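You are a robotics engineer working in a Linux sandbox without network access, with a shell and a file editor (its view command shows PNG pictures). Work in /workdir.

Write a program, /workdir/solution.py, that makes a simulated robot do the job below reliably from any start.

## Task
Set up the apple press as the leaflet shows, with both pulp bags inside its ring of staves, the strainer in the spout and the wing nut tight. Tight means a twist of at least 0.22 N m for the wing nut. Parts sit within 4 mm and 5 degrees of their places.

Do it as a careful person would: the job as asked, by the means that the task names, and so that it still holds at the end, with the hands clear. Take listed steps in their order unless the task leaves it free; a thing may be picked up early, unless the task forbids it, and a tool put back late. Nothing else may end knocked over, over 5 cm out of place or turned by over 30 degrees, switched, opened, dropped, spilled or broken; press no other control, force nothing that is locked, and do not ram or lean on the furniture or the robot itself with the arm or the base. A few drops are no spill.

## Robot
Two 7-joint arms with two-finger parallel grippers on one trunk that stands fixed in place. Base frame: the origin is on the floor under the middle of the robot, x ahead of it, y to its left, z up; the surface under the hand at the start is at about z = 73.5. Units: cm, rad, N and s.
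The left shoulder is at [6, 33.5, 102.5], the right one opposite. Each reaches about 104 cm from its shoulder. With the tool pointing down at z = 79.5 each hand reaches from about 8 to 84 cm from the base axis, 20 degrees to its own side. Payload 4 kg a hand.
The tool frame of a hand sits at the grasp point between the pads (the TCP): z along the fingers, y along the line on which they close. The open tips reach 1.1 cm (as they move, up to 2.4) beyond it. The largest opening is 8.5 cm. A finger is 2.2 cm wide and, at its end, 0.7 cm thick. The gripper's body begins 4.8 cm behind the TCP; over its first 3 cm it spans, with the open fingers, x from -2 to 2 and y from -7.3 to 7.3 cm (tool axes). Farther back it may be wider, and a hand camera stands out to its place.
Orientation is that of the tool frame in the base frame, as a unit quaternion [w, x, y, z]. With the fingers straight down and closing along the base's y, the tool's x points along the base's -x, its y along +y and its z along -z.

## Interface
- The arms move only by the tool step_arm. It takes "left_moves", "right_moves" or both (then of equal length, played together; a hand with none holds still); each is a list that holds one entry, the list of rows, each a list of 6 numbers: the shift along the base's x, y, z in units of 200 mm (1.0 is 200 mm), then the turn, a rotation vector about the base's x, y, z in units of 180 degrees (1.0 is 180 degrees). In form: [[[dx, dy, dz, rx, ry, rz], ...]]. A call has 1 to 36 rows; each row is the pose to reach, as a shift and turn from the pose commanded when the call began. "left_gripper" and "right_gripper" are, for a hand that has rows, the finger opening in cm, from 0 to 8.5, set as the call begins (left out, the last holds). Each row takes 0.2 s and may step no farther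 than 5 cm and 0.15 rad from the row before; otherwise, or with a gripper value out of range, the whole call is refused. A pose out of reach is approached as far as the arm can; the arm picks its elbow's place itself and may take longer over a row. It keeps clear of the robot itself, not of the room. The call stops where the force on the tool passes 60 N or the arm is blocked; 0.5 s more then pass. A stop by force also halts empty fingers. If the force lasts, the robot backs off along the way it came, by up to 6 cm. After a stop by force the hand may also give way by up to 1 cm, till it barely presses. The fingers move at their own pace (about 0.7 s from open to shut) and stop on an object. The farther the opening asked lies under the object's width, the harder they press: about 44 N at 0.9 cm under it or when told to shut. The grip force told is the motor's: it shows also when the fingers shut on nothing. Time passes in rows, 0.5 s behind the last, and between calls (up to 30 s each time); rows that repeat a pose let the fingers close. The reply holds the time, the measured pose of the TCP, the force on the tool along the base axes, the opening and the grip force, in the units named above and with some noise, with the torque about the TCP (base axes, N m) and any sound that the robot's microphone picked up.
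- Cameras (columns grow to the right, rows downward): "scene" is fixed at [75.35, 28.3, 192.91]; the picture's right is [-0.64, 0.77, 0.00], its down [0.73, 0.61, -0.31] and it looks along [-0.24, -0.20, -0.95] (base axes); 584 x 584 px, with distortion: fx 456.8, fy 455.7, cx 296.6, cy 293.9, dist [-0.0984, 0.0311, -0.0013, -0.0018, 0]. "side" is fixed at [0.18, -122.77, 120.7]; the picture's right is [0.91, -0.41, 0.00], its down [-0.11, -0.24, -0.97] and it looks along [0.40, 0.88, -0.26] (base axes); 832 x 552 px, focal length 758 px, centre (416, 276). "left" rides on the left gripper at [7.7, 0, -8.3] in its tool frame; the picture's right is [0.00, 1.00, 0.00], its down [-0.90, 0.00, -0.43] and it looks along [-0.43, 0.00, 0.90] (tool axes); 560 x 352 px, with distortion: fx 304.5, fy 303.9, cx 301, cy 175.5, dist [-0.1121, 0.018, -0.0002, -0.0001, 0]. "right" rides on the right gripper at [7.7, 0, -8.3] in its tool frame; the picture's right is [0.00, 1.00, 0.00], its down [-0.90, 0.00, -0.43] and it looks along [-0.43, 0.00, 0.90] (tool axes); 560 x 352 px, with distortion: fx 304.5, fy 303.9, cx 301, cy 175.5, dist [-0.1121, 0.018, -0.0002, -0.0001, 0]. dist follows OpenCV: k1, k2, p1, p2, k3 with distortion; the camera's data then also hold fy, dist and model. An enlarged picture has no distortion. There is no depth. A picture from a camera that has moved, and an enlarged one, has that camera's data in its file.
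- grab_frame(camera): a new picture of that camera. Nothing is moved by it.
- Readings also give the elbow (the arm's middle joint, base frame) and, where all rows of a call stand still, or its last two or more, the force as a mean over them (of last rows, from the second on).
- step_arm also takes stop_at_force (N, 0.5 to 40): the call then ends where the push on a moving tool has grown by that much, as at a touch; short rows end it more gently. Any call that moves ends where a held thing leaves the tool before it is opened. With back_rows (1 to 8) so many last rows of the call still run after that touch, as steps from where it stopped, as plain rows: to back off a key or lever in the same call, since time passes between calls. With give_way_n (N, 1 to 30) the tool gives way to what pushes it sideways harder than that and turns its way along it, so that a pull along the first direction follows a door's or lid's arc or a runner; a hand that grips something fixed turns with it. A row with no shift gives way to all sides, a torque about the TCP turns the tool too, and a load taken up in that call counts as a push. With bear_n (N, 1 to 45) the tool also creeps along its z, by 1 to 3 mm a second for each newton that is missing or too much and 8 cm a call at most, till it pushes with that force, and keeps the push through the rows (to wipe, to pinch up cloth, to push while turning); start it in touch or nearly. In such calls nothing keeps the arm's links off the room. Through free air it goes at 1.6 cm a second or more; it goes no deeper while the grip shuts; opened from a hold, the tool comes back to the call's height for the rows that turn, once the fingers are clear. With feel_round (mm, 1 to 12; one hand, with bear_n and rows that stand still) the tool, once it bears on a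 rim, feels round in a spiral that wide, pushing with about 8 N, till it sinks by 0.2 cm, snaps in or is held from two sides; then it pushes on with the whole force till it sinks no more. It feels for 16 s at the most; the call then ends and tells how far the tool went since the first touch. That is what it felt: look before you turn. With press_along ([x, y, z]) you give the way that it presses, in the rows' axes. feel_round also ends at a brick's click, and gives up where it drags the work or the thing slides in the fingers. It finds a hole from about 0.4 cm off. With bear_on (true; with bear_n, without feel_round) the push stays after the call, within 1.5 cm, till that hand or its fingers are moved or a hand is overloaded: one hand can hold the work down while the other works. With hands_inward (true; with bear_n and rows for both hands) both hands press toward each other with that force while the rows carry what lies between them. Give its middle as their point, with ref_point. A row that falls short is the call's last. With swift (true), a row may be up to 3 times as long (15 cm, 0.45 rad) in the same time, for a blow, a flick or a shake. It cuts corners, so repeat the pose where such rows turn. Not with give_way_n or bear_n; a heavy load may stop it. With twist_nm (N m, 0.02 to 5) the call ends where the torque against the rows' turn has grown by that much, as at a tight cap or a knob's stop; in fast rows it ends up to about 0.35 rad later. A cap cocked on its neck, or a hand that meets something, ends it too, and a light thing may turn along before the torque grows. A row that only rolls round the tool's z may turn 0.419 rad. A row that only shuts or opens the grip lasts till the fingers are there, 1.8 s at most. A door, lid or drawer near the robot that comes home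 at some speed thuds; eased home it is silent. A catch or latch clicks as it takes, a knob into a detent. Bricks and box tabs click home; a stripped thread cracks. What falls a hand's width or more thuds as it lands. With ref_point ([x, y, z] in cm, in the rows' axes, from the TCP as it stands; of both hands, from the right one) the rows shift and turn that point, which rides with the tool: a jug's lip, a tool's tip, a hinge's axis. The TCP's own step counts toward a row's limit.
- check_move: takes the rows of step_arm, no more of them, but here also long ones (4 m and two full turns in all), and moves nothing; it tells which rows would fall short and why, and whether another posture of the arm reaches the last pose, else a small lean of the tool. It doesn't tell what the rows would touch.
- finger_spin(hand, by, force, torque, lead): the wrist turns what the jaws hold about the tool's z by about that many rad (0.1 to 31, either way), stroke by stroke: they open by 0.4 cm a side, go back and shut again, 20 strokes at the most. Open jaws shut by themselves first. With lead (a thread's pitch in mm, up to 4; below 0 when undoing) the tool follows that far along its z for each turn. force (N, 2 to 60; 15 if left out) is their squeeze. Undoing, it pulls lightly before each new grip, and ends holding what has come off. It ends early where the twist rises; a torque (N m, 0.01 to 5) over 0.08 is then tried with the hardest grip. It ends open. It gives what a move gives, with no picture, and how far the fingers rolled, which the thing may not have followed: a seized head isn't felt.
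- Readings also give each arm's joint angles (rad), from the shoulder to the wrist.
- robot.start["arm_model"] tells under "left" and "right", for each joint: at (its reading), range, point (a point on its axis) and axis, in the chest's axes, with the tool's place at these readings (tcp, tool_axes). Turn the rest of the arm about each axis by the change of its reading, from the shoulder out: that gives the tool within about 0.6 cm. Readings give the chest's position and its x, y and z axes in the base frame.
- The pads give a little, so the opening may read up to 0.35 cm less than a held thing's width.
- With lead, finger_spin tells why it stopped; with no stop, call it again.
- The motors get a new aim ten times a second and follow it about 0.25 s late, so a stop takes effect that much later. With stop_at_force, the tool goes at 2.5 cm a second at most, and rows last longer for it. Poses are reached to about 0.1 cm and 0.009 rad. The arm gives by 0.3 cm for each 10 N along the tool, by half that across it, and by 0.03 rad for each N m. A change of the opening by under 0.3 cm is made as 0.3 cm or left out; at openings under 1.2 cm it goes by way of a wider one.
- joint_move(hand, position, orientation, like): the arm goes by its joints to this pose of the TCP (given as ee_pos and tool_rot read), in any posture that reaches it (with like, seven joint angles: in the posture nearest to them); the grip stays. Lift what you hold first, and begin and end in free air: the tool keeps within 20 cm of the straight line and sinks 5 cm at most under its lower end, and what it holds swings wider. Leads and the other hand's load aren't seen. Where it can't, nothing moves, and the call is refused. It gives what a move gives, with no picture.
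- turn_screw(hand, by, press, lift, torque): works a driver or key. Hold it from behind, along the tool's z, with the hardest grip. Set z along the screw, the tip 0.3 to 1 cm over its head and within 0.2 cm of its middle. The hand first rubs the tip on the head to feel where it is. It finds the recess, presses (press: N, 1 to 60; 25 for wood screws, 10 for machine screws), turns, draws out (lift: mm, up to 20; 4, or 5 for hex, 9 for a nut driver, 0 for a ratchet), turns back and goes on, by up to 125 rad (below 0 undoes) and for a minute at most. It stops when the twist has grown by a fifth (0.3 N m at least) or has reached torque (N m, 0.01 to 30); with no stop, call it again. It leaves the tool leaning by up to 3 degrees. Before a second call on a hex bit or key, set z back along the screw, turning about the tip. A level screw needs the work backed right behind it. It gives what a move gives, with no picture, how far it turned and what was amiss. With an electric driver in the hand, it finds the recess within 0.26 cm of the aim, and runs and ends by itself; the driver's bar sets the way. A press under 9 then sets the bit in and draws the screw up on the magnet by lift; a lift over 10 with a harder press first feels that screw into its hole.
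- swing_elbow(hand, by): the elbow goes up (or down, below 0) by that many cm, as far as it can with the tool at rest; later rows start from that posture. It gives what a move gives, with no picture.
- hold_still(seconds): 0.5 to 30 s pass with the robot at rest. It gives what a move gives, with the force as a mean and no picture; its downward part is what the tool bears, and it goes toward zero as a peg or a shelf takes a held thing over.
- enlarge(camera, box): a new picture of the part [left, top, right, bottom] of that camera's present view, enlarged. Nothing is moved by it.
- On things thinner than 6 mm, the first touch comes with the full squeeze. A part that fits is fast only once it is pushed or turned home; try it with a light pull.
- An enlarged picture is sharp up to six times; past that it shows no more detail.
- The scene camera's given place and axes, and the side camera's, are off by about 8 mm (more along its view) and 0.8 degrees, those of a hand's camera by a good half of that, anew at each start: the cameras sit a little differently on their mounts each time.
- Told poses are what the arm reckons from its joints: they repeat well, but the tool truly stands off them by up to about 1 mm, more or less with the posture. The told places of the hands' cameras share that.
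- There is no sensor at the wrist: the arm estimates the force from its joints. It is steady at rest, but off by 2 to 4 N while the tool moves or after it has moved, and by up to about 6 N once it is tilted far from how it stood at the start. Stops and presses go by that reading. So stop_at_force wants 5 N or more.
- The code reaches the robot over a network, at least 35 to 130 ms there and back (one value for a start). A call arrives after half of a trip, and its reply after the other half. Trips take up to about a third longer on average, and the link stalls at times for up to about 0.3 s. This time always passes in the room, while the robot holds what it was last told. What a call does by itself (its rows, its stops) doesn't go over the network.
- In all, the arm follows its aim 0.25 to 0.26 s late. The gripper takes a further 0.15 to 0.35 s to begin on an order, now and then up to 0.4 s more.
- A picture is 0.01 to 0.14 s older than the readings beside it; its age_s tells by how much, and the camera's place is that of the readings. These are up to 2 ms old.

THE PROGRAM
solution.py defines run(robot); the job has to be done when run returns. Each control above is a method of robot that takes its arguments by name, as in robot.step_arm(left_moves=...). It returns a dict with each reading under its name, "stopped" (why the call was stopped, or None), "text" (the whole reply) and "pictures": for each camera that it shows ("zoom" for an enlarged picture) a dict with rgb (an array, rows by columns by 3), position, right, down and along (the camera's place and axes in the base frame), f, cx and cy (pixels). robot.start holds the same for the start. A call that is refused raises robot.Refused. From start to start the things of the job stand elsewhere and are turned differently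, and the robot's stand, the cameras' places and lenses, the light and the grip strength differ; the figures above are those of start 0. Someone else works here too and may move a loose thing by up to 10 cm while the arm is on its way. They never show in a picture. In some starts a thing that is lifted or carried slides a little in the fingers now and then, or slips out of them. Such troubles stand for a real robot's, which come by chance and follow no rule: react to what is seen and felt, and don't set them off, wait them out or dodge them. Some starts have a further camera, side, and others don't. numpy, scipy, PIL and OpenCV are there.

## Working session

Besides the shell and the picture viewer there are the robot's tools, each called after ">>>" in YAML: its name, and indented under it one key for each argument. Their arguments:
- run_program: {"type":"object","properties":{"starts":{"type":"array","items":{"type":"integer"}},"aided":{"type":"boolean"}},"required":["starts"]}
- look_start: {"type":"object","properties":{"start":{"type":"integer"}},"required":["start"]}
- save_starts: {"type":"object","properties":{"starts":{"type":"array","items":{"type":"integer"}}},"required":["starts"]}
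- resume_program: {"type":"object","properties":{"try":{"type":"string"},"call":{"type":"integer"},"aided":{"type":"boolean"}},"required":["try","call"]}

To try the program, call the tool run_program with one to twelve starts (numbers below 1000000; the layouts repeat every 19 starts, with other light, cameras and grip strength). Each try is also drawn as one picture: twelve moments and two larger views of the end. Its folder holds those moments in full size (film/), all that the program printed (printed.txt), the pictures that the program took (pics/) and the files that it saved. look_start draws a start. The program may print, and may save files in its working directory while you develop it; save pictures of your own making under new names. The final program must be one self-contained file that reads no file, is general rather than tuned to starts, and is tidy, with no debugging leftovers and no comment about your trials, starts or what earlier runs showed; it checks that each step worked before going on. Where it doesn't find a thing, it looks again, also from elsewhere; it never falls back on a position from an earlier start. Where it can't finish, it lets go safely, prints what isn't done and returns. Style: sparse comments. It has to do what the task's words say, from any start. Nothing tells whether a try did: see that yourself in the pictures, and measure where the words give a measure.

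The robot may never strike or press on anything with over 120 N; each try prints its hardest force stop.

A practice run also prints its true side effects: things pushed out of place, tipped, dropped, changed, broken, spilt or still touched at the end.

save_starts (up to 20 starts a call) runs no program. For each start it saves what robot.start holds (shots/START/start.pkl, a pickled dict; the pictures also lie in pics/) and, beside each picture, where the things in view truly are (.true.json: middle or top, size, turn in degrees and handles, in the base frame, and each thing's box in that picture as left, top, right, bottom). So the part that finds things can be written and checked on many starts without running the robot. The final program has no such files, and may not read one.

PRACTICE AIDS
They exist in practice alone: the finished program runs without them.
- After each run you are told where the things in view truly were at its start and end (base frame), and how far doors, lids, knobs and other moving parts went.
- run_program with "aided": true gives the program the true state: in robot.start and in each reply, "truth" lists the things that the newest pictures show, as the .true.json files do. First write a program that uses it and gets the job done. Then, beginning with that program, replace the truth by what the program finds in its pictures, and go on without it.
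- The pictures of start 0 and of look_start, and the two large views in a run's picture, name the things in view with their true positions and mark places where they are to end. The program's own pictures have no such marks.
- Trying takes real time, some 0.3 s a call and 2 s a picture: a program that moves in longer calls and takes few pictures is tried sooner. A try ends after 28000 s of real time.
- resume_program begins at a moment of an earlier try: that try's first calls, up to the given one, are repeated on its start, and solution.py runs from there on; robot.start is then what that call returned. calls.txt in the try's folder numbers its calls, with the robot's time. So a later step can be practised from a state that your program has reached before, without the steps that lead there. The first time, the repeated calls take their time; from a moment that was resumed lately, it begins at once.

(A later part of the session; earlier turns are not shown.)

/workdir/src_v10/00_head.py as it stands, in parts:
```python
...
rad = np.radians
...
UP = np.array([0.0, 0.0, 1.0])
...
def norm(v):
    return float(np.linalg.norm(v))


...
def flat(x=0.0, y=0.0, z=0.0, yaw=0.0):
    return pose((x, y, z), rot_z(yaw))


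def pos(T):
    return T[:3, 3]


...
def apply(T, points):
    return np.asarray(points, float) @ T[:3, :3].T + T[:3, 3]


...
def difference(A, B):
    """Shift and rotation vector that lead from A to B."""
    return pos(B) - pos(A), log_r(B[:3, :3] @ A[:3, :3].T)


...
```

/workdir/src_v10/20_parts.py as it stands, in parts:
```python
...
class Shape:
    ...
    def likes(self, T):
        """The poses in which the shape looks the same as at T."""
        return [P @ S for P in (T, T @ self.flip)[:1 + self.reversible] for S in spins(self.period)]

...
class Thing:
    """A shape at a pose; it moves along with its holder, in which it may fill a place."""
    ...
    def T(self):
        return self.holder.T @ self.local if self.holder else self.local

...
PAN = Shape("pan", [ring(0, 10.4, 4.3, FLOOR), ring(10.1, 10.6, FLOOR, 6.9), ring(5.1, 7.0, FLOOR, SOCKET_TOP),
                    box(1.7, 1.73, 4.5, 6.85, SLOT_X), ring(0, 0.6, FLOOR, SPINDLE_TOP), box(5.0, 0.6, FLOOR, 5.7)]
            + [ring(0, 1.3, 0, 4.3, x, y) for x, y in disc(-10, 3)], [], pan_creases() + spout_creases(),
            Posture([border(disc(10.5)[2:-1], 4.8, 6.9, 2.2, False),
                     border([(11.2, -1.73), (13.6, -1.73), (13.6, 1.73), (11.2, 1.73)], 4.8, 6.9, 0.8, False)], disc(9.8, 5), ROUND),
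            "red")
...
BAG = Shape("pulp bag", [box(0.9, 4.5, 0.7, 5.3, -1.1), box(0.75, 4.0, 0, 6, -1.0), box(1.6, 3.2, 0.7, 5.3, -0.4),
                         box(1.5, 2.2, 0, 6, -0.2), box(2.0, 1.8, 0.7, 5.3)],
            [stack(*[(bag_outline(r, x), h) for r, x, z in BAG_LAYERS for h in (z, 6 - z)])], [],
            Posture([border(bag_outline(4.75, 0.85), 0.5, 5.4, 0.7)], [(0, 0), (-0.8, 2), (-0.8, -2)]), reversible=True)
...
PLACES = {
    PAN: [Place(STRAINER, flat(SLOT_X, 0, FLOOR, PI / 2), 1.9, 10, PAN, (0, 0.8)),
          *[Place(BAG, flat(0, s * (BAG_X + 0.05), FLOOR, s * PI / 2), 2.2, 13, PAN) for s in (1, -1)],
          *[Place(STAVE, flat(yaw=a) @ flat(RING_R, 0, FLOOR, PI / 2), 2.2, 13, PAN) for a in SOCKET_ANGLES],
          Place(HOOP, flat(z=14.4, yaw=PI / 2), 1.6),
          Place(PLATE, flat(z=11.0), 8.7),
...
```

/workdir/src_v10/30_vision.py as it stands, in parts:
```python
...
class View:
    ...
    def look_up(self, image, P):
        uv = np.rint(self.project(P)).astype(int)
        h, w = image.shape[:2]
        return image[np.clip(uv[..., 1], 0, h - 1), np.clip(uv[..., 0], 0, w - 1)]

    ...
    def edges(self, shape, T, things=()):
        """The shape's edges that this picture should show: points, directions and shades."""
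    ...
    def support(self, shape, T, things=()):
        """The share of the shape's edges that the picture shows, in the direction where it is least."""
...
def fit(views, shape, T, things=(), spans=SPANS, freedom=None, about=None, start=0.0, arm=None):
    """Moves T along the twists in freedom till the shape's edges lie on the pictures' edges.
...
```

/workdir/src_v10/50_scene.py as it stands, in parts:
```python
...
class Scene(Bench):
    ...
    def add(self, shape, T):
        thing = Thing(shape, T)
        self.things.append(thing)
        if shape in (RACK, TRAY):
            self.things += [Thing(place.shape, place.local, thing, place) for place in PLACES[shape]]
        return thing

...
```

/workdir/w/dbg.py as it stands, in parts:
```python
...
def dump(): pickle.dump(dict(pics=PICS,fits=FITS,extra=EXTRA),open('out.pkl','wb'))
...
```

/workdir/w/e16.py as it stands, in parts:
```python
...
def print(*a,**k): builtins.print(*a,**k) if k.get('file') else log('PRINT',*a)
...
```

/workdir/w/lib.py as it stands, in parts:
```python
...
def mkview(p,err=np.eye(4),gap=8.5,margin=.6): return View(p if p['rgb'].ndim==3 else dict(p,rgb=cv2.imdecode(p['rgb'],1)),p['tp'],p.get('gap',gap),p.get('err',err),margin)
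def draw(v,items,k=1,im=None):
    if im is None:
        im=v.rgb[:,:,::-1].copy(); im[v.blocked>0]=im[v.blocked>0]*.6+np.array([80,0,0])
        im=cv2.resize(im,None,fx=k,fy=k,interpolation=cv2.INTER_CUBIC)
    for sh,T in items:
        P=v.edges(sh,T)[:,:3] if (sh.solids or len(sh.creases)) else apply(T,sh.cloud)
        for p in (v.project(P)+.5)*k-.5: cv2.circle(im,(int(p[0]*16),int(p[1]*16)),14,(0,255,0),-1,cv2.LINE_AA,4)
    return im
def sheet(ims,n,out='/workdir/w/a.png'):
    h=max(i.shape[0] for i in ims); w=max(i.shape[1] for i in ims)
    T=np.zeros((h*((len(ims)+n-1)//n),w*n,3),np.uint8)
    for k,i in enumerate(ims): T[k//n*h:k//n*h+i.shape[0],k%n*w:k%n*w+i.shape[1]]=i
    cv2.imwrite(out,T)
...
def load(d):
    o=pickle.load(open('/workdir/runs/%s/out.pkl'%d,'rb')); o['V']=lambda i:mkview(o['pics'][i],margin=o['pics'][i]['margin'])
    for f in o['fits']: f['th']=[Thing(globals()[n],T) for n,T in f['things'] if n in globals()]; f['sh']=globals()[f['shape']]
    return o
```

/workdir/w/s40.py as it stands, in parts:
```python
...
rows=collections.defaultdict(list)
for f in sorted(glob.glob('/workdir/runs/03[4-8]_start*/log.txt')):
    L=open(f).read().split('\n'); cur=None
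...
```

```bash
cd /workdir && cat w/dbg.py; sed -n 1,400p src/50_scene*
```

```text
import pickle, time as _time
np.set_printoptions(precision=2,suppress=True,linewidth=170)
LOG=open('log.txt','w'); PICS=[]; NCALL=[0]
def log(*a): print('[%d]'%NCALL[0],*a,file=LOG,flush=True)
def fmt(T):
    return '(%.2f %.2f %.2f y%.1f t%.1f)'%(*pos(T),np.degrees(yaw_of(T)),np.degrees(np.arccos(min(1,abs(T[2,2])))))
class Tap:
    def __init__(s,r): s.r=r; s.start=r.start; s.Refused=r.Refused
    def __getattr__(s,n):
        def call(**k):
            NCALL[0]+=1
            try: out=getattr(s.r,n)(**k)
            except Exception as e:
                log(n,'REFUSED',e); NCALL[0]-=1; raise
            if n not in('enlarge','grab_frame'):
                side=k.get('hand') or ('left' if 'left_moves' in k else 'right')
                extra=[l for l in out['text'].split('\n') if l and not l.startswith(('left_','right_','chest','time_s','left joints','right joints'))]
                o={a:(round(b,2) if isinstance(b,float) else b) for a,b in k.items() if a not in('hand','position','orientation','like') and 'moves' not in a}
                log(' ',n[:4],side[0],len(k[side+'_moves'][0]) if side+'_moves' in k else '',o or '','t%.0f'%out['time_s'],np.array(out[side+'_ee_pos']),'g',out[side+'_finger_gap'],'F',np.round(out[side+'_force'],1),'M',np.array(out[side+'_torque']),'q',np.round(out[side+'_joint angles'],1),out['stopped'] or '',extra or '')
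            return out
        return call
_vinit=View.__init__
def _init(self,picture,tcp,gap,error,margin):
    _vinit(self,picture,tcp,gap,error,margin); self.id=len(PICS); p=dict(picture); p['rgb']=cv2.imencode('.jpg',np.ascontiguousarray(p['rgb']),[1,97])[1]; p.update(tp=np.array(tcp),gap=gap,err=error.copy(),margin=margin,call=NCALL[0]); PICS.append(p)
View.__init__=_init
FITS=[]; QUIET=[False]
_fit=fit
def nameof(sh): return ([n for n,v in globals().items() if v is sh]+['SPINDLE'])[0]
def fit(views,shape,T,things=(),*a,**k):
    T1=_fit(views,shape,T,things,*a,**k)
    if QUIET[0]: return T1
    sup=views[0].support(shape,T1,things)
    d=difference(T,T1); log('fit',shape.name,'pics',[v.id for v in views],fmt(T1),'moved',d[0],np.degrees(d[1]),'sup %.2f'%sup)
    FITS.append(dict(pics=[v.id for v in views],shape=nameof(shape),T0=T,T=T1,share=sup,things=[(nameof(t.shape),t.T) for t in things],uv=[v.project(v.edges(shape,T1,things)[:,:3]) for v in views]))
    return T1
_search=search
def search(views,shape,*a,**k):
    r=_search(views,shape,*a,**k); log('search',shape.name,[v.id for v in views][:2],[('%.2f'%s,fmt(T)) for s,T in r]); return r
EXTRA={}
def dump(): pickle.dump(dict(pics=PICS,fits=FITS,extra=EXTRA),open('out.pkl','wb'))
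SIDE={}
def side(robot,name,P,half=8,cam='side'):
    try: c=SIDE.get(cam) or robot.start['pictures'].get(cam) or robot.grab_frame(camera=cam)['pictures'][cam]; SIDE[cam]=c
    except Exception: return
    d=np.array(P)-c['position']; z=d@c['along']; u=c['cx']+c['f']*(d@c['right'])/z; v=c['cy']+c['f']*(d@c['down'])/z; h=half*c['f']/z
    H,W=c['rgb'].shape[:2]; w=h*W/H
    u=np.clip(u,w,W-w); v=np.clip(v,h,H-h)
    p=robot.enlarge(camera=cam,box=[float(u-w),float(v-h),float(u+w),float(v+h)])['pictures']['zoom']; cv2.imwrite('side_'+name+'.png',p['rgb'][:,:,::-1])
def state(j):
    names={v:n for n,v in globals().items() if isinstance(v,Shape)}
    idx=lambda h: None if h is None else h.side if isinstance(h,Arm) else j.things.index(h)
    pl=lambda t: None if t.place is None else [p is t.place for p in PLACES[t.holder.shape]].index(True)
    return dict(things=[(names[t.shape],t.local,idx(t.holder),pl(t)) for t in j.things],err={a.side:a.cam_error for a in j.arms},parked=[a.side for a in j.parked],
        lost=[j.things.index(t) for t in j.lost],outline=j.outline,
        model=j.model,lens={a.side:{k:a.lens[k] for k in('f','cx','cy')} for a in j.arms})
def mark(j,name):
    EXTRA.setdefault('marks',{})[name]=(NCALL[0],state(j)); log('MARK',name)
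def load_state(j,st):
    arms={a.side:a for a in j.arms}
    j.things=[Thing(globals().get(nm,STAVE),loc) for nm,loc,h,p in st['things']]
    for t,(nm,loc,h,p) in zip(j.things,st['things']):
        t.holder=None if h is None else arms[h] if isinstance(h,str) else j.things[h]
        if p is not None: t.place=PLACES[t.holder.shape][p]
        if isinstance(h,str): arms[h].held=t
    for s,a in arms.items(): a.cam_error=st['err'][s]; a.calibrated=True
    j.parked={arms[s] for s in st['parked']}; j.pan=j.things[0]; j.lost=[j.things[i] for i in st['lost']]; j.outline=st['outline']
def restore(robot,blob):
    import base64
    n,st=pickle.loads(base64.b64decode(blob)); NCALL[0]=n
    tap=Tap(robot); tap.start=dict(robot.start); tap.start['arm_model']=st['model']
    tap.start['pictures']={s:dict(l,rgb=np.zeros((352,560,3))) for s,l in st['lens'].items()}
    if 'left_ee_pos' not in tap.start: tap.start.update({k:v for k,v in robot.hold_still(seconds=.5).items() if k!='pictures'}); NCALL[0]+=1
    j=Job(tap); load_state(j,st)
    return j
_jinit=Job.__init__
JOB=[None]
def jinit(self,robot): _jinit(self,robot); self.model=robot.start['arm_model']; self.robot=robot; JOB[0]=self
Job.__init__=jinit
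_refit=Mover.refit_held
def refit_held(self,arm,views,shaken):
    t=arm.held; T0=t.T; _refit(self,arm,views,shaken)
    p=apply(arm.T,[0,0,reach(arm.gap)-.8]); M=t.T@inv(T0); d=apply(M,p)-p; r=np.degrees(log_r(M[:3,:3]))
    log('HOLD',t.shape.name,'pic',views[-1].id,'%.2f'%evidence(views,t.shape,t.T,self.others(t)),'(dz%.2f x%.2f p%.1f y%.1f)'%(d[2],d@np.cross(-UP,arm.T[:3,1]),r@arm.T[:3,1],r[2]))
Mover.refit_held=refit_held
_offset=Mover.offset_of; OFF=[None]
def offset_of(self,site,view): OFF[0]=_offset(self,site,view); return OFF[0]
Mover.offset_of=offset_of
_lower=Mover.lower
def lower(self,arm,site,*a):
    r=_lower(self,arm,site,*a); log('LOWERED',arm.held.shape.name,'short %.2f'%r,'offset',OFF[0]); return r
Mover.lower=lower
def where(s): return (getattr(getattr(s.holder,'shape',0),'name','hand') if s.holder else 'air' if s.place is ALOFT else 'table')
_carry=Mover.carry
def carry(self,p):
    if p.start.place is not ALOFT: mark(self,'c%d'%NCALL[0])
    log('PLAN',p.thing.shape.name,p.arm.side,'cost %.1f'%p.cost,'w',p.grasp.width,'g',[g is p.grasp for g in GRASPS[p.thing.shape]].index(True),where(p.start),fmt(p.start.T@p.grasp.tool),'pull',p.start.pull[:2],'->',where(p.goal),fmt(p.goal.T@p.grasp.tool),'slack',p.goal.slack); _carry(self,p)
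Mover.carry=carry
_locate=Scene.locate
def locate(self,t):
    mark(self,'l%d'%NCALL[0]); log('LOCATE',t.shape.name,fmt(t.T)); _locate(self,t); log('LOCATED',t.shape.name,fmt(t.T),t.middle,where(t))
Scene.locate=locate
_ff=fit_freely
def fit_freely(views,shape,T,things):
    QUIET[0]=True
    try: r=_ff(views,shape,T,things)
    finally: QUIET[0]=False
    log('free',shape.name,[v.id for v in views],'%.2f'%r[0],apply(r[1],shape.middle),'tilt %.0f'%np.degrees(tilt_of(r[1])))
    FITS.append(dict(pics=[v.id for v in views],shape=nameof(shape),T0=T,T=r[1],share=r[0],free=True,things=[(nameof(t.shape),t.T) for t in things],uv=[v.project(v.edges(shape,r[1],things)[:,:3]) for v in views]))
    return r
import builtins,traceback
NP=[0]
def print(*a,**k):
    if k.get('file'): return builtins.print(*a,**k)
    log('PRINT',*a); NP[0]+=1
    if NP[0]<12 or 'Trouble' not in str(a[0]): builtins.print('[%d]'%NCALL[0],str(' '.join(map(str,a)))[:110])
_run=run
def guarded(f,*a):
    t0=_time.process_time()
    try: f(*a)
    except Exception as e: log('FAILED',traceback.format_exc()); print('FAILED',repr(e)[:150])
    finally: log('cpu',_time.process_time()-t0); dump()
def finish(j):
    try: j.work()
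    except (Hopeless,*j.troubles) as e: print('Stopped:',e)
    j.withdraw(); print(j.undone() or 'done'); side(j.robot,'end',pos(j.pan.T)+11*UP,12)


# ---------------------------------------------------------------- finding the parts

TABLE_WINDOW = (52, 12), (32, 66)
BACK_WINDOW = (85, 15), (25, 60)
SURE, CERTAIN = 0.45, 0.75
MOST_SWEEPS = 3


def misfit(T, site):
    """How far a part at T is from its home in a site, where 1 is too far; only the bags and the hoop have play there."""
    shape = site.place.shape
    shift = apply(T, shape.middle) - apply(site.T, shape.middle)
    angle = tilt_of(T) if shape is NUT or not shape.period else min(norm(difference(T, P)[1]) for P in shape.likes(site.T))
    distance, degrees = (0.4, 5) if shape in (BAG, HOOP) else (0.55, 9)
    return max(norm(shift[:2]) / distance, angle / rad(degrees), shift[2] / 0.35, -shift[2] / 1.5)


class Scene(Bench):
    def __init__(self, robot):
        super().__init__(robot)
        self.pan, self.outline, self.dead_ends, self.sweeps = None, None, [], 0

    def add(self, shape, T):
        thing = Thing(shape, T)
        self.things.append(thing)
        if shape in (RACK, TRAY):
            self.things += [Thing(place.shape, place.local, thing, place) for place in PLACES[shape]]
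        return thing

    def every(self, shape):
        return [t for t in self.things if t.shape is shape]

    def inside(self, holder):
        return [t for t in self.things if t.holder is holder]

    def sites(self, shape, *kinds):
        """The empty places for a shape in holders of these kinds."""
        return [Site(holder.T @ place.local, holder, place) for kind in kinds for holder in self.every(kind)
                for place in PLACES[kind] if place.shape is shape and not any(t.place is place for t in self.inside(holder))]

    def survey(self, shift):
        """Pictures of the whole table from above, with the arms that took them."""
        rows, views = [(41, 15), (52, 4), (66, -9)], []
        for arm, y, stops in ((self.right, -26, rows), (self.left, 16, rows), (self.left, 52, rows[::-1])):
            for x, back in stops:
                R = hand_rot(PI + rad(2 * shift), CAMERA_PITCH - rad(back))
                self.travel(arm, pose(np.array([x - abs(shift) / 2, y + shift, 120]) - R @ pos(MOUNT), R), WIDE)
                views.append((arm, arm.view()))
        return views

    def calibrate(self, arm):
        """Finds how the camera sits on the hand from several views of the pan."""
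        options, chosen, views = list(self.viewpoints(arm, pos(self.pan.T) + SOCKET_TOP * UP, 38, (15, 25, 35))), [], []
        if not options:
            return False
        for _ in range(5):
            chosen.append(max(options, key=lambda o: min([norm(difference(o[1], T)[1]) for T in chosen] + [2]) - 0.2 * o[0])[1])
        for T in sorted(chosen, key=lambda T: arm.solve(T)[0][6]):
            self.travel(arm, T)
            views.append(arm.view(apply(self.pan.T, PAN.creases[:, :3])))
        T, arm.cam_error = rough_calibration(views, self.pan.T)
        for view in views:
            view.correct(arm.cam_error)
        T = fit(views, PAN, T, spans=(0.5, 0.4, 0.3, 0.3, 0.2, 0.2, 0.15, 0.1, 0.08, 0.08), arm=arm)
        self.pan.move(blend(self.pan.T, T, 0.5) if any(a.calibrated for a in self.arms) else T)
        arm.calibrated = evidence(views, PAN, T, ()) > CERTAIN and evidence(views, SPOUT, T, ()) > SURE
        return arm.calibrated

    def find_pan(self):
        """Finds the pan and calibrates both cameras on it; returns pictures of the whole table."""
        for shift in (0, 7, -7):
            self.things, self.lost = [], []
            for arm in self.arms:
                arm.cam_error, arm.calibrated = np.eye(4), False
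            survey = self.survey(shift)
            for _, T in search([view for _, view in survey], PAN, *TABLE_WINDOW)[:1]:
                self.pan = self.add(PAN, T)
                if all(self.calibrate(arm) for arm in self.arms):
                    for arm, view in survey:
                        view.correct(arm.cam_error)
                    return [view for _, view in survey]
        raise Hopeless("the pan is not to be found")

    def take_stock(self):
        views, missing = self.find_pan(), []
        for shape in (LEAFLET, JUG, RACK, RACK, PLATE, TRAY, NUT, BAG, BAG, HOOP, BLOCK):
            fixture = shape in (LEAFLET, JUG)
            found = search(views, shape, *(BACK_WINDOW if fixture else TABLE_WINDOW), self.things)
            found = [(score, T) for score, T in found if score > (0.45 if shape is JUG else 0.3)]
            if found:
                self.add(shape, found[0][1] if fixture else best_backed(views, shape, found, self.things))
            elif not fixture:
                missing.append(shape)
        for thing in sorted(self.inside(None), key=lambda t: -t.middle[1]):
            if thing.shape not in (PAN, LEAFLET, JUG) and not self.inspect(thing):
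                self.lost.append(thing)
        self.outline = cv2.convexHull(np.array([t.T[:2, 3] for t in self.others()], np.float32))
        self.lost += [self.add(shape, self.pan.T) for shape in missing]

    def confirm(self, thing, view, spans=SPANS, need=SURE):
        """Fits a thing to a picture; keeps the result if the picture bears it out."""
        others = self.others(thing) + [arm.body for arm in self.arms if arm.held is thing]
        if thing.place and thing.shape is STRAINER:
            T = fit([view], STRAINER, best_shift([view], STRAINER, thing.T, others, 0.6, 0.05), others, SPANS[3:], ON_TABLE[:2])
        else:
            T = fit([view], thing.shape, thing.T, others, spans)
        support = view.support(thing.shape, T, others)
        if support < 0.8 and thing.shape not in PLACES:
            tilted = fit_leaning([view], thing.shape, thing.T if thing.place else T, others)
            support, T = max((support, T), (view.support(thing.shape, tilted, others) - 0.15, tilted), key=lambda f: f[0])
        if support > need:
            thing.move(T)
        return support > need

    def inspect(self, thing):
        """A close look from above; of a rack or tray also which way round it stands."""
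        contents = self.inside(thing) if thing is not self.pan else []
        view = self.overlook(thing.middle).view(np.vstack([t.surround(1.5) for t in [thing] + contents]))
        if thing.shape is HOOP:
            thing.move(hoop_pose([view], thing.T, self.others(thing)))
        if not self.confirm(thing, view, (0.7, 0.5) + SPANS):
            return False
        if contents:
            def backing(T):
                return sum(view.support(t.shape, fit([view], t.shape, T @ t.local)) for t in contents)
            thing.move(max(thing.shape.likes(thing.T), key=backing))
        return True

    def examine(self, thing):
        """Close pictures from several sides tell how a part lies and whether it sits in a place; returns the evidence."""
        shape, others = thing.shape, self.others(thing)
        views = self.look_round(thing.middle, 32, thing.surround(1.5))
        starts = [thing.T, thing.T @ shape.flip] + hunt(views, shape, thing.middle, shape.radius + 2, others, 3)
        upright = 0.05 * (shape is PLATE)  # upside down, it has no hub to be missed in the pictures
        sure, T = max((fit_freely(views, shape, T, others) for T in starts), key=lambda f: f[0] + upright * f[1][2, 2])
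        T = raised(T, next((h for h in np.arange(0, 0.2, 0.02) if clearance(shape, raised(T, h), others, 0) > -0.01), 0))
        thing.put(holes_down(views, T, others) if shape is STRAINER else T)
        for site in self.sites(shape, *PLACES):
            if sure > SURE and misfit(thing.T, site) < 1:
                thing.put(thing.T, site.holder, site.place)
        return sure

    def guesses(self, thing, point):
        """Poses near a point at which the pictures suggest the thing, the likeliest first."""
        views, shape, others = self.look_round(point, 38), thing.shape, self.others(thing, *self.inside(thing))
        poses = [T for score, T in search(views, shape, point, 22, others) if score > 0.3] if shape.posture else []
        if shape in PLACES:
            return poses
        seated = [fit_leaning(views, shape, site.T, others) for site in self.sites(shape, *PLACES) if norm(pos(site.T) - point) < 25]
        found = [(evidence(views, shape, T, others) + 0.08, T) for T in seated]
        if shape is WASHER:
            found += [(1, T) for T in brass_poses(views, point, 22, others)]
            poses = [best_shift(views, shape, raised(plate.T, 1.4), (), 4.2, 0.14) for plate in self.every(PLATE)]
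        for T in poses + hunt(views, shape, point, 22, others):
            found.append(fit_freely(views, shape, hoop_pose(views, T, others) if shape is HOOP else T, others))
        for T in hunt([view.without(others) for view in views], shape, point, 22, others, 2):
            sure, T = fit_freely(views, shape, T, others)
            found.append((sure + 0.2, T))
        found = [(sure, T, apply(T, shape.middle)) for sure, T in sorted(found, key=lambda f: -f[0]) if sure > 0.25]
        return [T for k, (_, T, middle) in enumerate(found) if all(norm(middle - f[2]) > 1.5 for f in found[:k])][:4]

    def locate(self, thing):
        """Looks for a thing round its last place, then all over the table."""
        holder = thing.holder
        if holder and not self.inspect(holder):
            self.locate(holder)
        thing.put(thing.T)
        last, best = thing.middle[:2], (SURE, None)
        for x, y in [last, *sorted(grid((54, 17), (14, 56), 28), key=lambda xy: norm(xy - last))]:
            with contextlib.suppress(Trouble):
                for T in self.guesses(thing, np.array([x, y, TABLE + 3])):
                    thing.put(T)
                    sure = self.inspect(thing) if thing.shape in PLACES else self.examine(thing)
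                    if not thing.place and any(norm(thing.middle - spot) < 2 for spot in self.dead_ends):
                        continue
                    if sure > CERTAIN:
                        return
                    best = max(best, (sure, (thing.T, thing.holder, thing.place)), key=lambda b: b[0])
        self.sweeps += 1
        if not best[1] or self.sweeps > MOST_SWEEPS:
            raise Hopeless("the %s is not to be found within reach" % thing.shape.name)
        thing.put(*best[1])

    def inland(self, point):
        """How far a point lies inside the outline of the things as they first stood, and so on the table."""
        return cv2.pointPolygonTest(self.outline, floats(point[:2]), True)

    def free_spots(self, thing):
        """Points on the table with room for a part."""
        points = np.array([(*xy, TABLE) for xy in grid(*TABLE_WINDOW, 2.0) if self.inland(xy) > 2])
        room = np.min([t.shape.distance(apply(inv(t.T), points + z * UP)) for t in self.others(thing) for z in (1, 5)], axis=0)
        room -= thing.shape.radius
        merit = np.minimum(room, 12) - 0.15 * abs(np.array([self.strain(p) for p in points]) - 52)
        spots = []
        for i in np.argsort(-merit):
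            if room[i] > 1.5 and all(norm(points[i] - spot) > 14 for spot in spots):
                spots.append(points[i])
        return spots[:4]

    def strain(self, point):
        return min(norm((point - arm.shoulder)[:2]) for arm in self.arms)
```

```bash
cd /workdir && cat src/45_grasps* | head -150; ls runs/049_start151; ls runs/039_start149
```

```text
# ---------------------------------------------------------------- grasps

HOVER = 5.0
Grasp = collections.namedtuple("Grasp", "tool width before after cost")
# A part rests at T; the hand has it slack higher. It clears the site along pull and then up by rise, the open hand along way.
Site = collections.namedtuple("Site", "T holder place cost slack rise pull way", defaults=(None, ANYWHERE, 0, 0, HOVER, 0 * UP, UP))
Plan = collections.namedtuple("Plan", "cost arm thing grasp start goal onward", defaults=(None,))


def grasps(point, yaw, pad, openings, pitches, cost=0.0, frame=np.eye(4)):
    """Tool poses in a part's frame with the point pad behind the tips; openings: on the part, before and after."""
    rotations = [hand_rot(yaw, pitch) for pitch in rad(pitches)]
    return [Grasp(frame @ pose(point - R[:, 2] * (reach(openings[0]) - pad), R), *openings, cost) for R in rotations]


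def by_faces(point, pad, openings, cost, pitches=np.arange(-180, 180, 22.5)):
    """Grasps that close along a part's z, from all round."""
    return [g for way in (1, -1) for g in grasps((0, 0, 0), 0, pad, openings, way * np.r_[pitches], cost, pose(point, rot_v((way * PI / 2, 0, 0))))]


def slanted(height, yaw, depth, openings, pitches, cost):
    """Grasps for a lying part: the fingers' lower corners reach depth beyond its axis."""
    out = []
    for pitch, way in itertools.product(pitches, (1, -1)):
        point = rot_z(yaw) @ [way * (1.1 * np.cos(rad(pitch)) - depth), 0, height]
        out += grasps(point, yaw, 0, openings, [way * pitch], cost)
    return out


def by_corner(pitches, openings, cost):
    """Grasps for a flat part with the fingers' lower corners at its foot."""
    return [g for pitch in pitches for g in grasps(1.1 * np.sign(pitch) * hand_rot(0, rad(pitch))[:, 0], 0, 0, openings, [pitch], cost)]


LEANS = np.array([0, -10, 10, -20, 20, -30, 30, -40, 40, 50])
SLANTS = np.array([40, 50, 60, 75, 90])
ALL_ROUND = np.arange(-180, 180, 22.5)
GRASPS = {
    STRAINER: grasps((0, 0, 3.2), PI / 2, 0.6, (2.6, 3.8, 3.3), LEANS) + grasps((0, 0, 3.2), 0, 0.6, (0.3, 1.8, 1.5), LEANS, 1)
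    + [g for height, cost in ((2.6, 1), (1.1, 2)) for yaw, openings in ((PI / 2, (2.6, 4.0, 3.3)), (0, (0.3, 1.8, 1.5)))
       for g in slanted(height, yaw, 0.17, openings, SLANTS, cost)],
    STAVE: grasps((0, 0, 10.2), 0, 0.85, (1.2, 2.6, 1.9), LEANS) + grasps((0, 0, 10.2), PI / 2, 0.85, (2.2, 3.4, 2.9), LEANS, 1.5)
    + [g for height, pitches, cost in ((8.8, SLANTS, 1), (7.0, (50, 70, 90), 2), (5.5, (70, 90), 2.5))
       for yaw, openings in ((PI / 2, (2.2, 3.6, 2.9)), (0, (1.2, 2.6, 1.9))) for g in slanted(height, yaw, 0.5, openings, pitches, cost)],
    BAG: [g for side, way, (off, before, cost) in itertools.product((1, -1), (1, -1), ((1.9, 5.6, 0), (2.3, 5.6, 0.4), (2.2, 4.3, 2)))
          for g in grasps((0, side * off, 5.0), way * PI / 2, 0.85, (3.9, before, 4.25), side * way * np.array([12, 20, 28, 36]), cost)]
    + grasps((0, 0, 4.8), PI / 2, 0.85, (4.05, 5.6, 4.7), LEANS[:7], 1) + grasps((0, 0, 4.8), -PI / 2, 0.85, (4.05, 5.6, 4.7), LEANS[:7], 1)
    + [g for y, cost in ((2.2, 1), (-2.2, 1), (0, 1.5)) for g in by_faces((-0.3, y, 3), 0.9, (6.0, 7.4, 6.8), cost)],
    HOOP: [g for (yaw, cost), x, frame in itertools.product(((PI, 0), (0, 2)), (8.35, 8.6), (np.eye(4), HOOP.flip)) for g in
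           grasps((x, 0, 1.0), yaw, 0.6, (1.4, 3.0, 2.4), LEANS, cost + 2 * (x - 8.35), frame)],
    PLATE: grasps((0, 0, 2.7), 0, 0.7, (3.2, 4.6, 3.9), LEANS) + by_faces((0, 3.9, 0.7), 0.9, (1.4, 2.8, 2.4), 2),
    BLOCK: grasps((0, 0, 2.5), 0, 1.0, (4.8, 6.4, 5.6), np.r_[LEANS, -50, 60, 70]) + by_faces((0, 0, 1.8), 0.6, (3.6, 5.0, 4.4), 1, [0]),
    WASHER: [g for tips, cost in ((-0.35, 0), (0, 1), (0.12, 3)) for g in grasps((0, 0, tips), 0, 0, (3.2, 4.4, 4.0), LEANS[:7], cost)]
    + by_corner((-55, -40, -20, 20, 40, 55), (3.2, 4.2, 3.9), 4),
    NUT: grasps((0, 0, 2.1), PI / 2, 0.7, (8.0, WIDE, WIDE), (60, 70, 50, 30, 10, 0))
    + grasps((0, 0, 2.1), PI / 2, 0.7, (8.0, WIDE, WIDE), (80, 90, 110, -10, -30, -50, -60, -70, -90, -110), 1.5)
    + grasps((0, 0, 1.7), PI / 2, 0.7, (8.0, WIDE, WIDE), (135, 160, 180, -160, -135), 1.5)
    + grasps((0, 0, 1.3), 0, 0.7, (2.78, 4.2, 3.5), LEANS, 1) + grasps((2.9, 0, 2.1), 0, 0.7, (0.7, 2.2, 1.8), ALL_ROUND, 2)
    + grasps((3.3, 0, 2.6), 0, 0.45, (0.7, 1.6, 1.5), LEANS, 3.5)
    + by_faces((0, 0, 1.07), 0.7, (2.13, 3.4, 2.9), 1, (0, 12, -12)),
}


def ways_off(tool):
    """The ways by which an open hand may come and go: up along the fingers' faces, or backward."""
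    closing, ahead = tool[:3, 1], tool[:3, 2]
    return [unit(UP - closing[2] * closing), -ahead] if abs(closing[2]) < 0.7 else [unit(-ahead * [1, 1, 0])]


def hand_room(grasp, gap, site, things):
    """The clearance, up to 0.8, of a hand that opens so wide at a site, and its best way off."""
    tool = raised(site.T, site.slack) @ grasp.tool

    def least_along(opening, shifts, least):
        for shift in shifts:
            if least > 0:
                T = shifted(tool, shift) @ flat(z=reach(grasp.width) - reach(opening))
                least = clearance(hand_shape(opening), T, things, least)
        return least

    over_table = apply(tool @ flat(z=reach(grasp.width) - reach(gap)), hand_shape(gap).cloud)[:, 2].min() - TABLE
    room = least_along(gap, [0 * UP], min(0.8, over_table + 0.15))
    room = least_along(grasp.width, [site.pull + h * UP for h in (0.5, 2, 4, 7)], room)
    return max(((least_along(gap, np.outer((1.5, 3, HOVER, 8), way), room) - 0.03 * k, way)
                for k, way in enumerate(ways_off(tool))), key=lambda o: o[0])


def shaft(shape, T, things):
    """How far a part has to rise from this pose to be clear of the other things."""
    return next((h + 1 for h in range(26, 5, -1) if clearance(shape, raised(T, h), things, 1.2) < 1.2), 6)


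def starts_of(thing, pan):
    """The thing's site, in each of its like poses; from under the pan it is drawn out sideways."""
    pull = 0 * UP
    while thing.middle[2] < TABLE + 4 and any(clearance(thing.shape, shifted(thing.T, pull + h * UP), [pan], 0.5) < 0.3
                                              for h in range(2, 8)):
        pull += unit((thing.middle - pos(pan.T)) * [1, 1, 0])
    rise = shaft(thing.shape, thing.T, [pan]) if thing.holder is pan else HOVER
    return [Site(T, thing.holder, thing.place or ANYWHERE, rise=rise, pull=pull) for T in thing.shape.likes(thing.T)]


def goals_of(shape, sites, things):
    """Every way to set a part at one of these sites."""
    goals = []
    for site in sites:
        if site.holder:
            site = site._replace(rise=shaft(shape, site.T, things))
        poses = [site.T @ spin for spin in spins(0)] if site.place.landmark is SPINDLE else shape.likes(site.T)
        goals += [site._replace(T=T, slack=slack, cost=site.cost + 3 * k) for k, slack in enumerate(site.place.slack) for T in poses]
    return goals


def best_site(arm, grasp, gap, sites, things, bound):
    """The site at which a hand works most easily with this grasp, and the cost; None if that is over bound."""
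    options = []
    for site in sites:
        tool = raised(site.T, site.slack) @ grasp.tool
        lean = PI - tilt_of(tool)
        cost = site.cost + lean * (lean + 0.3)
        if lean < rad(95) and cost < bound:
            options.append((cost, arm.solve(tool)[1], tool, site))
    best = bound, None
    for cost, strain, tool, site in sorted(options, key=lambda o: o[0] + o[1]):
        if cost + strain >= best[0]:
            break
        cost += max(strain, arm.solve(shifted(tool, site.pull + site.rise * UP))[1])
        if cost < best[0]:
            room, way = hand_room(grasp, gap, site, things)
            if room > 0.08 and cost + 4 * (0.8 - room) ** 2 < best[0]:
                best = cost + 4 * (0.8 - room) ** 2, site._replace(way=way)
    return best


def plan_move(holds, thing, starts, goals, things):
    """The cheapest way to bring a part to one of the goals, or None; holds lists (arm, grasp, cost)."""
    best, alone = Plan(16.0, *[None] * 5), [Thing(thing.shape, np.eye(4))]
    for arm, grasp, cost in holds:
        if cost < best.cost and clearance(hand_shape(grasp.before), grasp.tool, alone, 1) > 0.04:
            taking, start = best_site(arm, grasp, grasp.before, starts, things, best.cost - cost)
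            if start:
                setting, goal = best_site(arm, grasp, grasp.after, goals, things, best.cost - cost - taking)
                if goal:
                    best = Plan(cost + taking + setting, arm, thing, grasp, start, goal)
    return best if best.arm else None
calls.txt
film
film.png
pics
printed.txt
solution.py
calls.txt
film
film.png
log.txt
out.pkl
pics
printed.txt
side_end.png
solution.py
```

```bash
cd /workdir/w && cat > t59.py <<'E'
from lib import *
D=[]
for d in sorted(glob.glob('/workdir/runs/0[34]*_start*/out.pkl')):
    r=d.split('/')[3]
    if not 34<=int(r[:3])<=44: continue
    try: o=load(r)
    except Exception as e: print(r,e); continue
    seen=set()
    for f in o['fits']:
        if f['shape']!='BAG' or len(f['pics'])!=1 or f['pics'][0] in seen or abs(f['T0'][2,3]-78.5)>.02: continue
        pan=[t for t in f['th'] if t.shape is PAN]
        if not pan: continue
        H=min((P for pl in PLACES[PAN][1:3] for P in BAG.likes(pan[0].T@pl.local)),key=lambda P:norm(P-f['T0']))
        if norm(H-f['T0'])>.02: continue
        seen.add(f['pics'][0])
        D.append(dict(r=r,n=f['pics'][0],p=o['pics'][f['pics'][0]],th=[(n,T) for n,T in f['things'] if n in globals()],H=H,T=f['T'],pan=pan[0].T))
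print(len(D)); pickle.dump(D,open('bags2.pkl','wb'))
E
python t59.py
```

```text
151
```

```bash
cd /workdir/w && cat > t60.py <<'E'
from lib import *
D=pickle.load(open('bags2.pkl','rb'))
def shade(v,B,th,d):
    E=v.edges(BAG,B,th); P=E[:,:3]; m=np.cross(E[:,3:6],v.C-P); m/=np.linalg.norm(m,axis=1)[:,None]
    m*=np.sign(((P-apply(B,BAG.middle))*m).sum(1))[:,None]
    return P-d*m,P+d*m
def contrast(v,B,th,d=.12):
    I,O=shade(v,B,th,d); g=np.log(v.img[...,1]+10); return np.clip(v.look_up(g,I)-v.look_up(g,O),-.5,.8).mean()
R=collections.defaultdict(list)
for i,d in enumerate(D):
    v=mkview(d['p'],margin=d['p']['margin']); th=[Thing(globals()[n],T) for n,T in d['th']]; H=d['H']
    ang=lambda B: np.degrees(difference(H,B)[1][2])
    F=[fit([v],BAG,H@flat(x,0,0,rad(a)),th) for a in (0,-3,3,-6,6) for x in (0,.2)]
    R['now'].append(ang(F[0]))
    for name,f in (('sup',lambda B:v.support(BAG,B,th)),('con',lambda B:contrast(v,B,th))):
        R[name].append(ang(max(F,key=f)))
    if abs(R['con'][-1]-R['now'][-1])>1 or abs(R['now'][-1])>3.5: print(i,d['r'],d['n'],'now %.1f con %.1f'%(R['now'][-1],R['con'][-1]),sorted({('%.0f'%ang(B),'%.2f'%v.support(BAG,B,th),'%.2f'%contrast(v,B,th)) for B in F}))
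for k in R: print(k,np.std(R[k]))
E
time python t60.py
```

```text
5 034_start92 36 now -4.1 con -4.1 [('-0', '0.74', '0.48'), ('-1', '0.88', '0.48'), ('-4', '0.93', '0.72'), ('-4', '0.93', '0.73'), ('-4', '0.96', '0.73')]
9 034_start93 40 now -3.6 con -3.6 [('-2', '0.90', '0.70'), ('-4', '0.96', '0.77'), ('2', '0.66', '0.45')]
10 034_start93 43 now -2.8 con 10.5 [('-3', '0.00', '-0.00'), ('-3', '0.00', '-0.01'), ('-3', '0.00', '-0.02'), ('-4', '0.00', '0.00'), ('-4', '0.00', '0.01'), ('-4', '0.01', '-0.01'), ('11', '0.08', '0.01'), ('12', '0.11', '0.00'), ('2', '0.00', '-0.00')]
11 034_start93 44 now -2.6 con 2.5 [('-2', '0.19', '0.17'), ('-3', '0.02', '-0.02'), ('-3', '0.16', '0.02'), ('-3', '0.26', '0.04'), ('-3', '0.29', '0.07'), ('-3', '0.31', '0.07'), ('1', '0.21', '0.08'), ('1', '0.26', '0.05'), ('2', '0.14', '0.17'), ('3', '0.15', '0.19')]
44 035_start109 39 now -3.8 con -3.8 [('-4', '0.96', '0.67'), ('-4', '0.96', '0.68'), ('8', '0.57', '0.38'), ('8', '0.58', '0.37')]
69 037_start120 39 now -3.7 con -3.7 [('-4', '0.66', '0.67'), ('9', '0.54', '0.31'), ('9', '0.55', '0.36'), ('9', '0.56', '0.33')]
92 038_start132 35 now 4.0 con 4.0 [('-6', '0.40', '0.36'), ('-6', '0.42', '0.36'), ('4', '0.96', '0.70')]
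97 038_start134 39 now -3.6 con -3.6 [('-4', '0.94', '0.79')]
142 043_start145 39 now 3.5 con 3.5 [('-1', '0.68', '0.38'), ('-7', '0.64', '0.42'), ('4', '0.93', '0.69'), ('4', '0.94', '0.69')]
148 043_start149 35 now 4.3 con 4.3 [('-7', '0.45', '0.36'), ('2', '0.76', '0.48'), ('4', '0.89', '0.70'), ('4', '0.94', '0.71')]
now 2.0400135073667376
sup 2.2823607107414285
con 2.214549658075196
real	0m50.408s
user	0m49.829s
sys	0m0.355s
```

```bash
cd /workdir/w && cat > t61.py <<'E'
from lib import *
D=pickle.load(open('bags2.pkl','rb'))
rows=collections.defaultdict(list)
for i,d in enumerate(D):
    if d['r']=='034_start93' and d['n']>41: continue
    H=d['H']; a=np.degrees(difference(H,d['T'])[1][2]); side=np.sign((np.array(d['p']['tp'])-pos(H))@np.cross(UP,H[:3,0]))
    off=(np.array(d['p']['tp'])-pos(H))@np.cross(UP,H[:3,0])
    sh=(pos(d['T'])-pos(H)); 
    rows[int(d['r'][:3])>=39].append((a*side,sh@H[:3,0],side*sh@np.cross(UP,H[:3,0]),abs(off)))
for k,r in rows.items():
    r=np.array(r); print('preturn',k,len(r),r.mean(0),r.std(0),np.histogram(r[:,0],np.arange(-5,6))[0])
    print(np.corrcoef(r.T))
E
python t61.py
```

```text
preturn False 102 [-2.082  0.088 -0.058  2.774] [0.922 0.076 0.111 0.171] [ 1 14 42 30 14  1  0  0  0  0]
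[[ 1.    -0.058  0.407  0.199]
 [-0.058  1.    -0.035  0.05 ]
 [ 0.407 -0.035  1.     0.471]
 [ 0.199  0.05   0.471  1.   ]]
preturn True 46 [-0.573  0.07  -0.04   2.745] [1.331 0.07  0.138 0.186] [ 1  1  4  8 18 10  2  2  0  0]
[[1.    0.2   0.56  0.36 ]
 [0.2   1.    0.305 0.43 ]
 [0.56  0.305 1.    0.811]
 [0.36  0.43  0.811 1.   ]]
```

```bash
cd /workdir/w && sed -i 's#runs/03\[4-8\]_start#runs/0[34]*_start#; s#for f in sorted(glob#for f in filter(lambda f:int(f.split("/")[3][:3])>=39,sorted(glob#; s#log.txt.)):#log.txt'"'"'))):#' s40.py && head -5 s40.py && python s40.py; grep -n -i "pulp" ../runs/043_start149/log.txt | cut -c1-230 | tail -40
```

```text
import glob,re,numpy as np,collections
rows=collections.defaultdict(list)
for f in filter(lambda f:int(f.split("/")[3][:3])>=39,sorted(glob.glob('/workdir/runs/0[34]*_start*/log.txt'))):
    L=open(f).read().split('\n'); cur=None
    for i,l in enumerate(L):
4 2 mean [-1.11  1.7  -0.01 -0.17  0.94] sd [0.04 0.   0.06 0.1  0.  ] max 1.15
5 10 mean [-0.61  1.52  0.04 -0.11  0.92] sd [0.84 0.43 0.05 0.07 0.05] max 1.85
16 2 mean [-1.27  0.6   0.11 -0.25  0.93] sd [1.65 0.6  0.05 0.02 0.03] max 2.92
17 7 mean [0.14 0.39 0.08 0.11 0.92] sd [1.31 1.2  0.1  0.08 0.05] max 2.07
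28 1 mean [-0.39  1.   -0.06 -0.16  0.94] sd [0. 0. 0. 0. 0.] max 0.39
29 15 mean [-0.74  0.57  0.11  0.02  0.92] sd [1.8  1.33 0.05 0.13 0.04] max 4.28
33 1 mean [-0.03  0.3   0.1   0.05  0.88] sd [0. 0. 0. 0. 0.] max 0.03
41 6 mean [-0.84  1.13  0.07 -0.1   0.95] sd [0.42 0.24 0.04 0.08 0.02] max 1.58
42 2 mean [ 0.08  0.95 -0.   -0.09  0.95] sd [0.39 0.35 0.02 0.08 0.01] max 0.46
46 [-0.57  0.89  0.07 -0.04  0.93] [1.33 1.03 0.07 0.14 0.04] -0.6483979784693643
[ 0  0  1  1  4  8 18 10  2  2  0  0  0  0]
65:[43] search pulp bag [0, 1] [('0.99', '(42.14 49.25 73.50 y130.5 t0.0)'), ('0.50', '(38.08 -54.62 73.50 y-0.5 t0.0)'), ('0.47', '(45.48 18.69 73.50 y179.0 t0.0)')]
66:[43] fit pulp bag pics [3] (42.09 49.33 73.50 y130.8 t0.0) moved [-0.05  0.08  0.  ] [0.   0.   0.25] sup 0.95
67:[43] fit pulp bag pics [4] (42.11 49.35 73.50 y132.2 t0.0) moved [-0.03  0.1   0.  ] [0.   0.   1.66] sup 0.95
68:[43] fit pulp bag pics [7] (42.06 49.41 73.50 y130.2 t0.0) moved [-0.08  0.16  0.  ] [ 0.    0.   -0.29] sup 0.93
69:[43] fit pulp bag pics [8] (42.05 49.34 73.50 y130.4 t0.0) moved [-0.09  0.09  0.  ] [ 0.    0.   -0.05] sup 0.94
70:[43] fit pulp bag pics [0] (38.31 -54.74 73.50 y0.4 t0.0) moved [ 0.23 -0.12  0.  ] [0.   0.   0.87] sup 0.26
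71:[43] fit pulp bag pics [1] (45.48 18.69 73.50 y179.0 t0.0) moved [0. 0. 0.] [0. 0. 0.] sup 0.16
72:[43] fit pulp bag pics [3] (45.48 18.69 73.50 y179.0 t0.0) moved [0. 0. 0.] [0. 0. 0.] sup 0.10
73:[43] fit pulp bag pics [4] (45.48 18.69 73.50 y179.0 t0.0) moved [0. 0. 0.] [0. 0. 0.] sup 0.07
74:[43] fit pulp bag pics [7] (45.50 18.70 73.50 y176.9 t0.0) moved [0.03 0.01 0.  ] [ 0.    0.   -2.06] sup 0.10
75:[43] fit pulp bag pics [8] (45.40 18.81 73.50 y-179.5 t0.0) moved [-0.07  0.12  0.  ] [0.  0.  1.5] sup 0.06
94:[48] fit pulp bag pics [20] (57.14 56.84 73.50 y70.9 t0.0) moved [-0.08  0.04  0.  ] [ 0.   0.  -0.6] sup 0.91
96:[50] fit pulp bag pics [21] (41.99 49.34 73.50 y130.5 t0.0) moved [-0.15  0.09  0.  ] [ 0.    0.   -0.04] sup 0.96
164:[82] PLAN pulp bag left cost 1.6 w 3.9 g 29 table (44.10 51.14 79.82 y40.5 t20.0) pull [0. 0.] -> pan (63.63 9.89 84.82 y-175.2 t20.0) slack 0
169:[87] fit pulp bag pics [32] (41.98 49.39 73.50 y131.0 t0.0) moved [-0.01  0.06  0.  ] [0.  0.  0.5] sup 0.89
179:[98] fit pulp bag pics [33, 34] (66.15 10.04 94.45 y-86.8 t3.2) moved [-0.21 -0.08 -0.01] [-0.25  3.26 -1.69] sup 0.54
180:[98] fit pulp bag pics [33, 34] (66.15 10.04 94.45 y-86.8 t3.2) moved [-0.21 -0.08 -0.01] [-0.25  3.24 -1.69] sup 0.54
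181:[98] fit pulp bag pics [33, 34] (66.14 10.06 94.46 y-86.2 t3.3) moved [-0.21 -0.06  0.01] [-0.27  3.34 -1.13] sup 0.58
182:[98] fit pulp bag pics [33, 34] (66.14 10.05 94.45 y-86.8 t3.2) moved [-0.21 -0.08 -0.01] [-0.25  3.26 -1.68] sup 0.54
183:[98] HOLD pulp bag pic 34 0.60 (dz0.11 x0.08 p3.3 y-1.7)
187:[100] LOWERED pulp bag short 0.09 offset [-0.05 -0.01  0.  ]
190:[103] fit pulp bag pics [35] (66.62 9.95 78.50 y-81.0 t0.0) moved [ 0.21 -0.17  0.  ] [0.   0.   4.28] sup 0.89
193:[103] PLAN pulp bag left cost 2.1 w 3.9 g 41 table (63.87 9.51 84.82 y9.0 t20.0) pull [0. 0.] -> pan (63.63 9.89 84.82 y4.8 t20.0) slack 0
198:[108] fit pulp bag pics [36] (66.65 9.97 78.50 y-81.2 t0.0) moved [0.03 0.03 0.  ] [ 0.    0.   -0.26] sup 0.97
207:[118] fit pulp bag pics [37, 38] (66.49 10.12 94.71 y-86.4 t2.2) moved [ 0.1  -0.04  0.17] [ 0.19 -2.02 -1.15] sup 0.93
208:[118] fit pulp bag pics [37, 38] (66.49 10.12 94.71 y-86.3 t2.2) moved [ 0.1  -0.04  0.17] [ 0.19 -2.   -1.14] sup 0.93
209:[118] fit pulp bag pics [37, 38] (66.76 10.18 94.87 y-85.4 t4.9) moved [0.37 0.02 0.33] [ 0.4  -4.73 -0.15] sup 0.88
210:[118] fit pulp bag pics [37, 38] (66.36 10.09 94.61 y-86.8 t0.7) moved [-0.04 -0.07  0.07] [ 0.07 -0.56 -1.64] sup 0.97
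211:[118] HOLD pulp bag pic 38 0.95 (dz0.08 x0.08 p2.0 y-1.1)
215:[120] LOWERED pulp bag short 0.24 offset [0.   0.01 0.  ]
218:[123] fit pulp bag pics [39] (66.47 10.01 78.50 y-84.6 t0.0) moved [ 0.07 -0.11  0.  ] [0.   0.   0.68] sup 0.98
221:[123] PLAN pulp bag left cost 1.6 w 3.9 g 17 table (54.51 57.75 79.82 y160.9 t20.0) pull [0. 0.] -> pan (63.16 15.57 84.82 y-175.2 t20.0) slack 0
226:[128] fit pulp bag pics [40] (57.05 56.89 73.50 y70.8 t0.0) moved [-0.09  0.05  0.  ] [ 0.    0.   -0.06] sup 0.93
238:[140] fit pulp bag pics [41, 42] (65.75 15.81 94.51 y95.4 t3.6) moved [-0.2   0.01  0.01] [-0.3   3.57  0.73] sup 0.75
239:[140] fit pulp bag pics [41, 42] (65.76 15.80 94.51 y95.1 t3.6) moved [-0.19  0.    0.  ] [-0.29  3.5   0.48] sup 0.79
240:[140] fit pulp bag pics [41, 42] (65.75 15.83 94.49 y96.1 t3.5) moved [-0.2   0.04 -0.02] [-0.3   3.43  1.49] sup 0.63
241:[140] fit pulp bag pics [41, 42] (65.84 15.75 94.50 y93.7 t3.0) moved [-0.11 -0.04 -0.01] [-0.22  2.9  -0.92] sup 0.91
242:[140] HOLD pulp bag pic 42 0.86 (dz0.10 x0.15 p2.9 y-0.9)
246:[142] LOWERED pulp bag short 0.14 offset [-0.07 -0.    0.  ]
249:[145] fit pulp bag pics [43] (65.73 15.98 78.50 y96.3 t0.0) moved [-0.2   0.18  0.  ] [0.   0.   1.58] sup 0.94
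```

```bash
cd /workdir/w && cat > t62.py <<'E'
from lib import *
o=load('043_start149')
fs=[f for f in o['fits'] if f['pics']==[33,34]]
ims=[draw(o['V'](i),[(BAG,fs[0]['T'])],k=1.5) for i in (33,34)]
f=[f for f in o['fits'] if f['pics']==[35] and f['shape']=='BAG'][0]
ims.append(draw(o['V'](35),[(BAG,f['T'])],k=1.5))
fs=[f for f in o['fits'] if f['pics']==[41,42]]
ims+=[draw(o['V'](42),[(BAG,fs[3]['T'])],k=1.5)]
sheet(ims,2)
E
python t62.py
```

```text
(no output)
```

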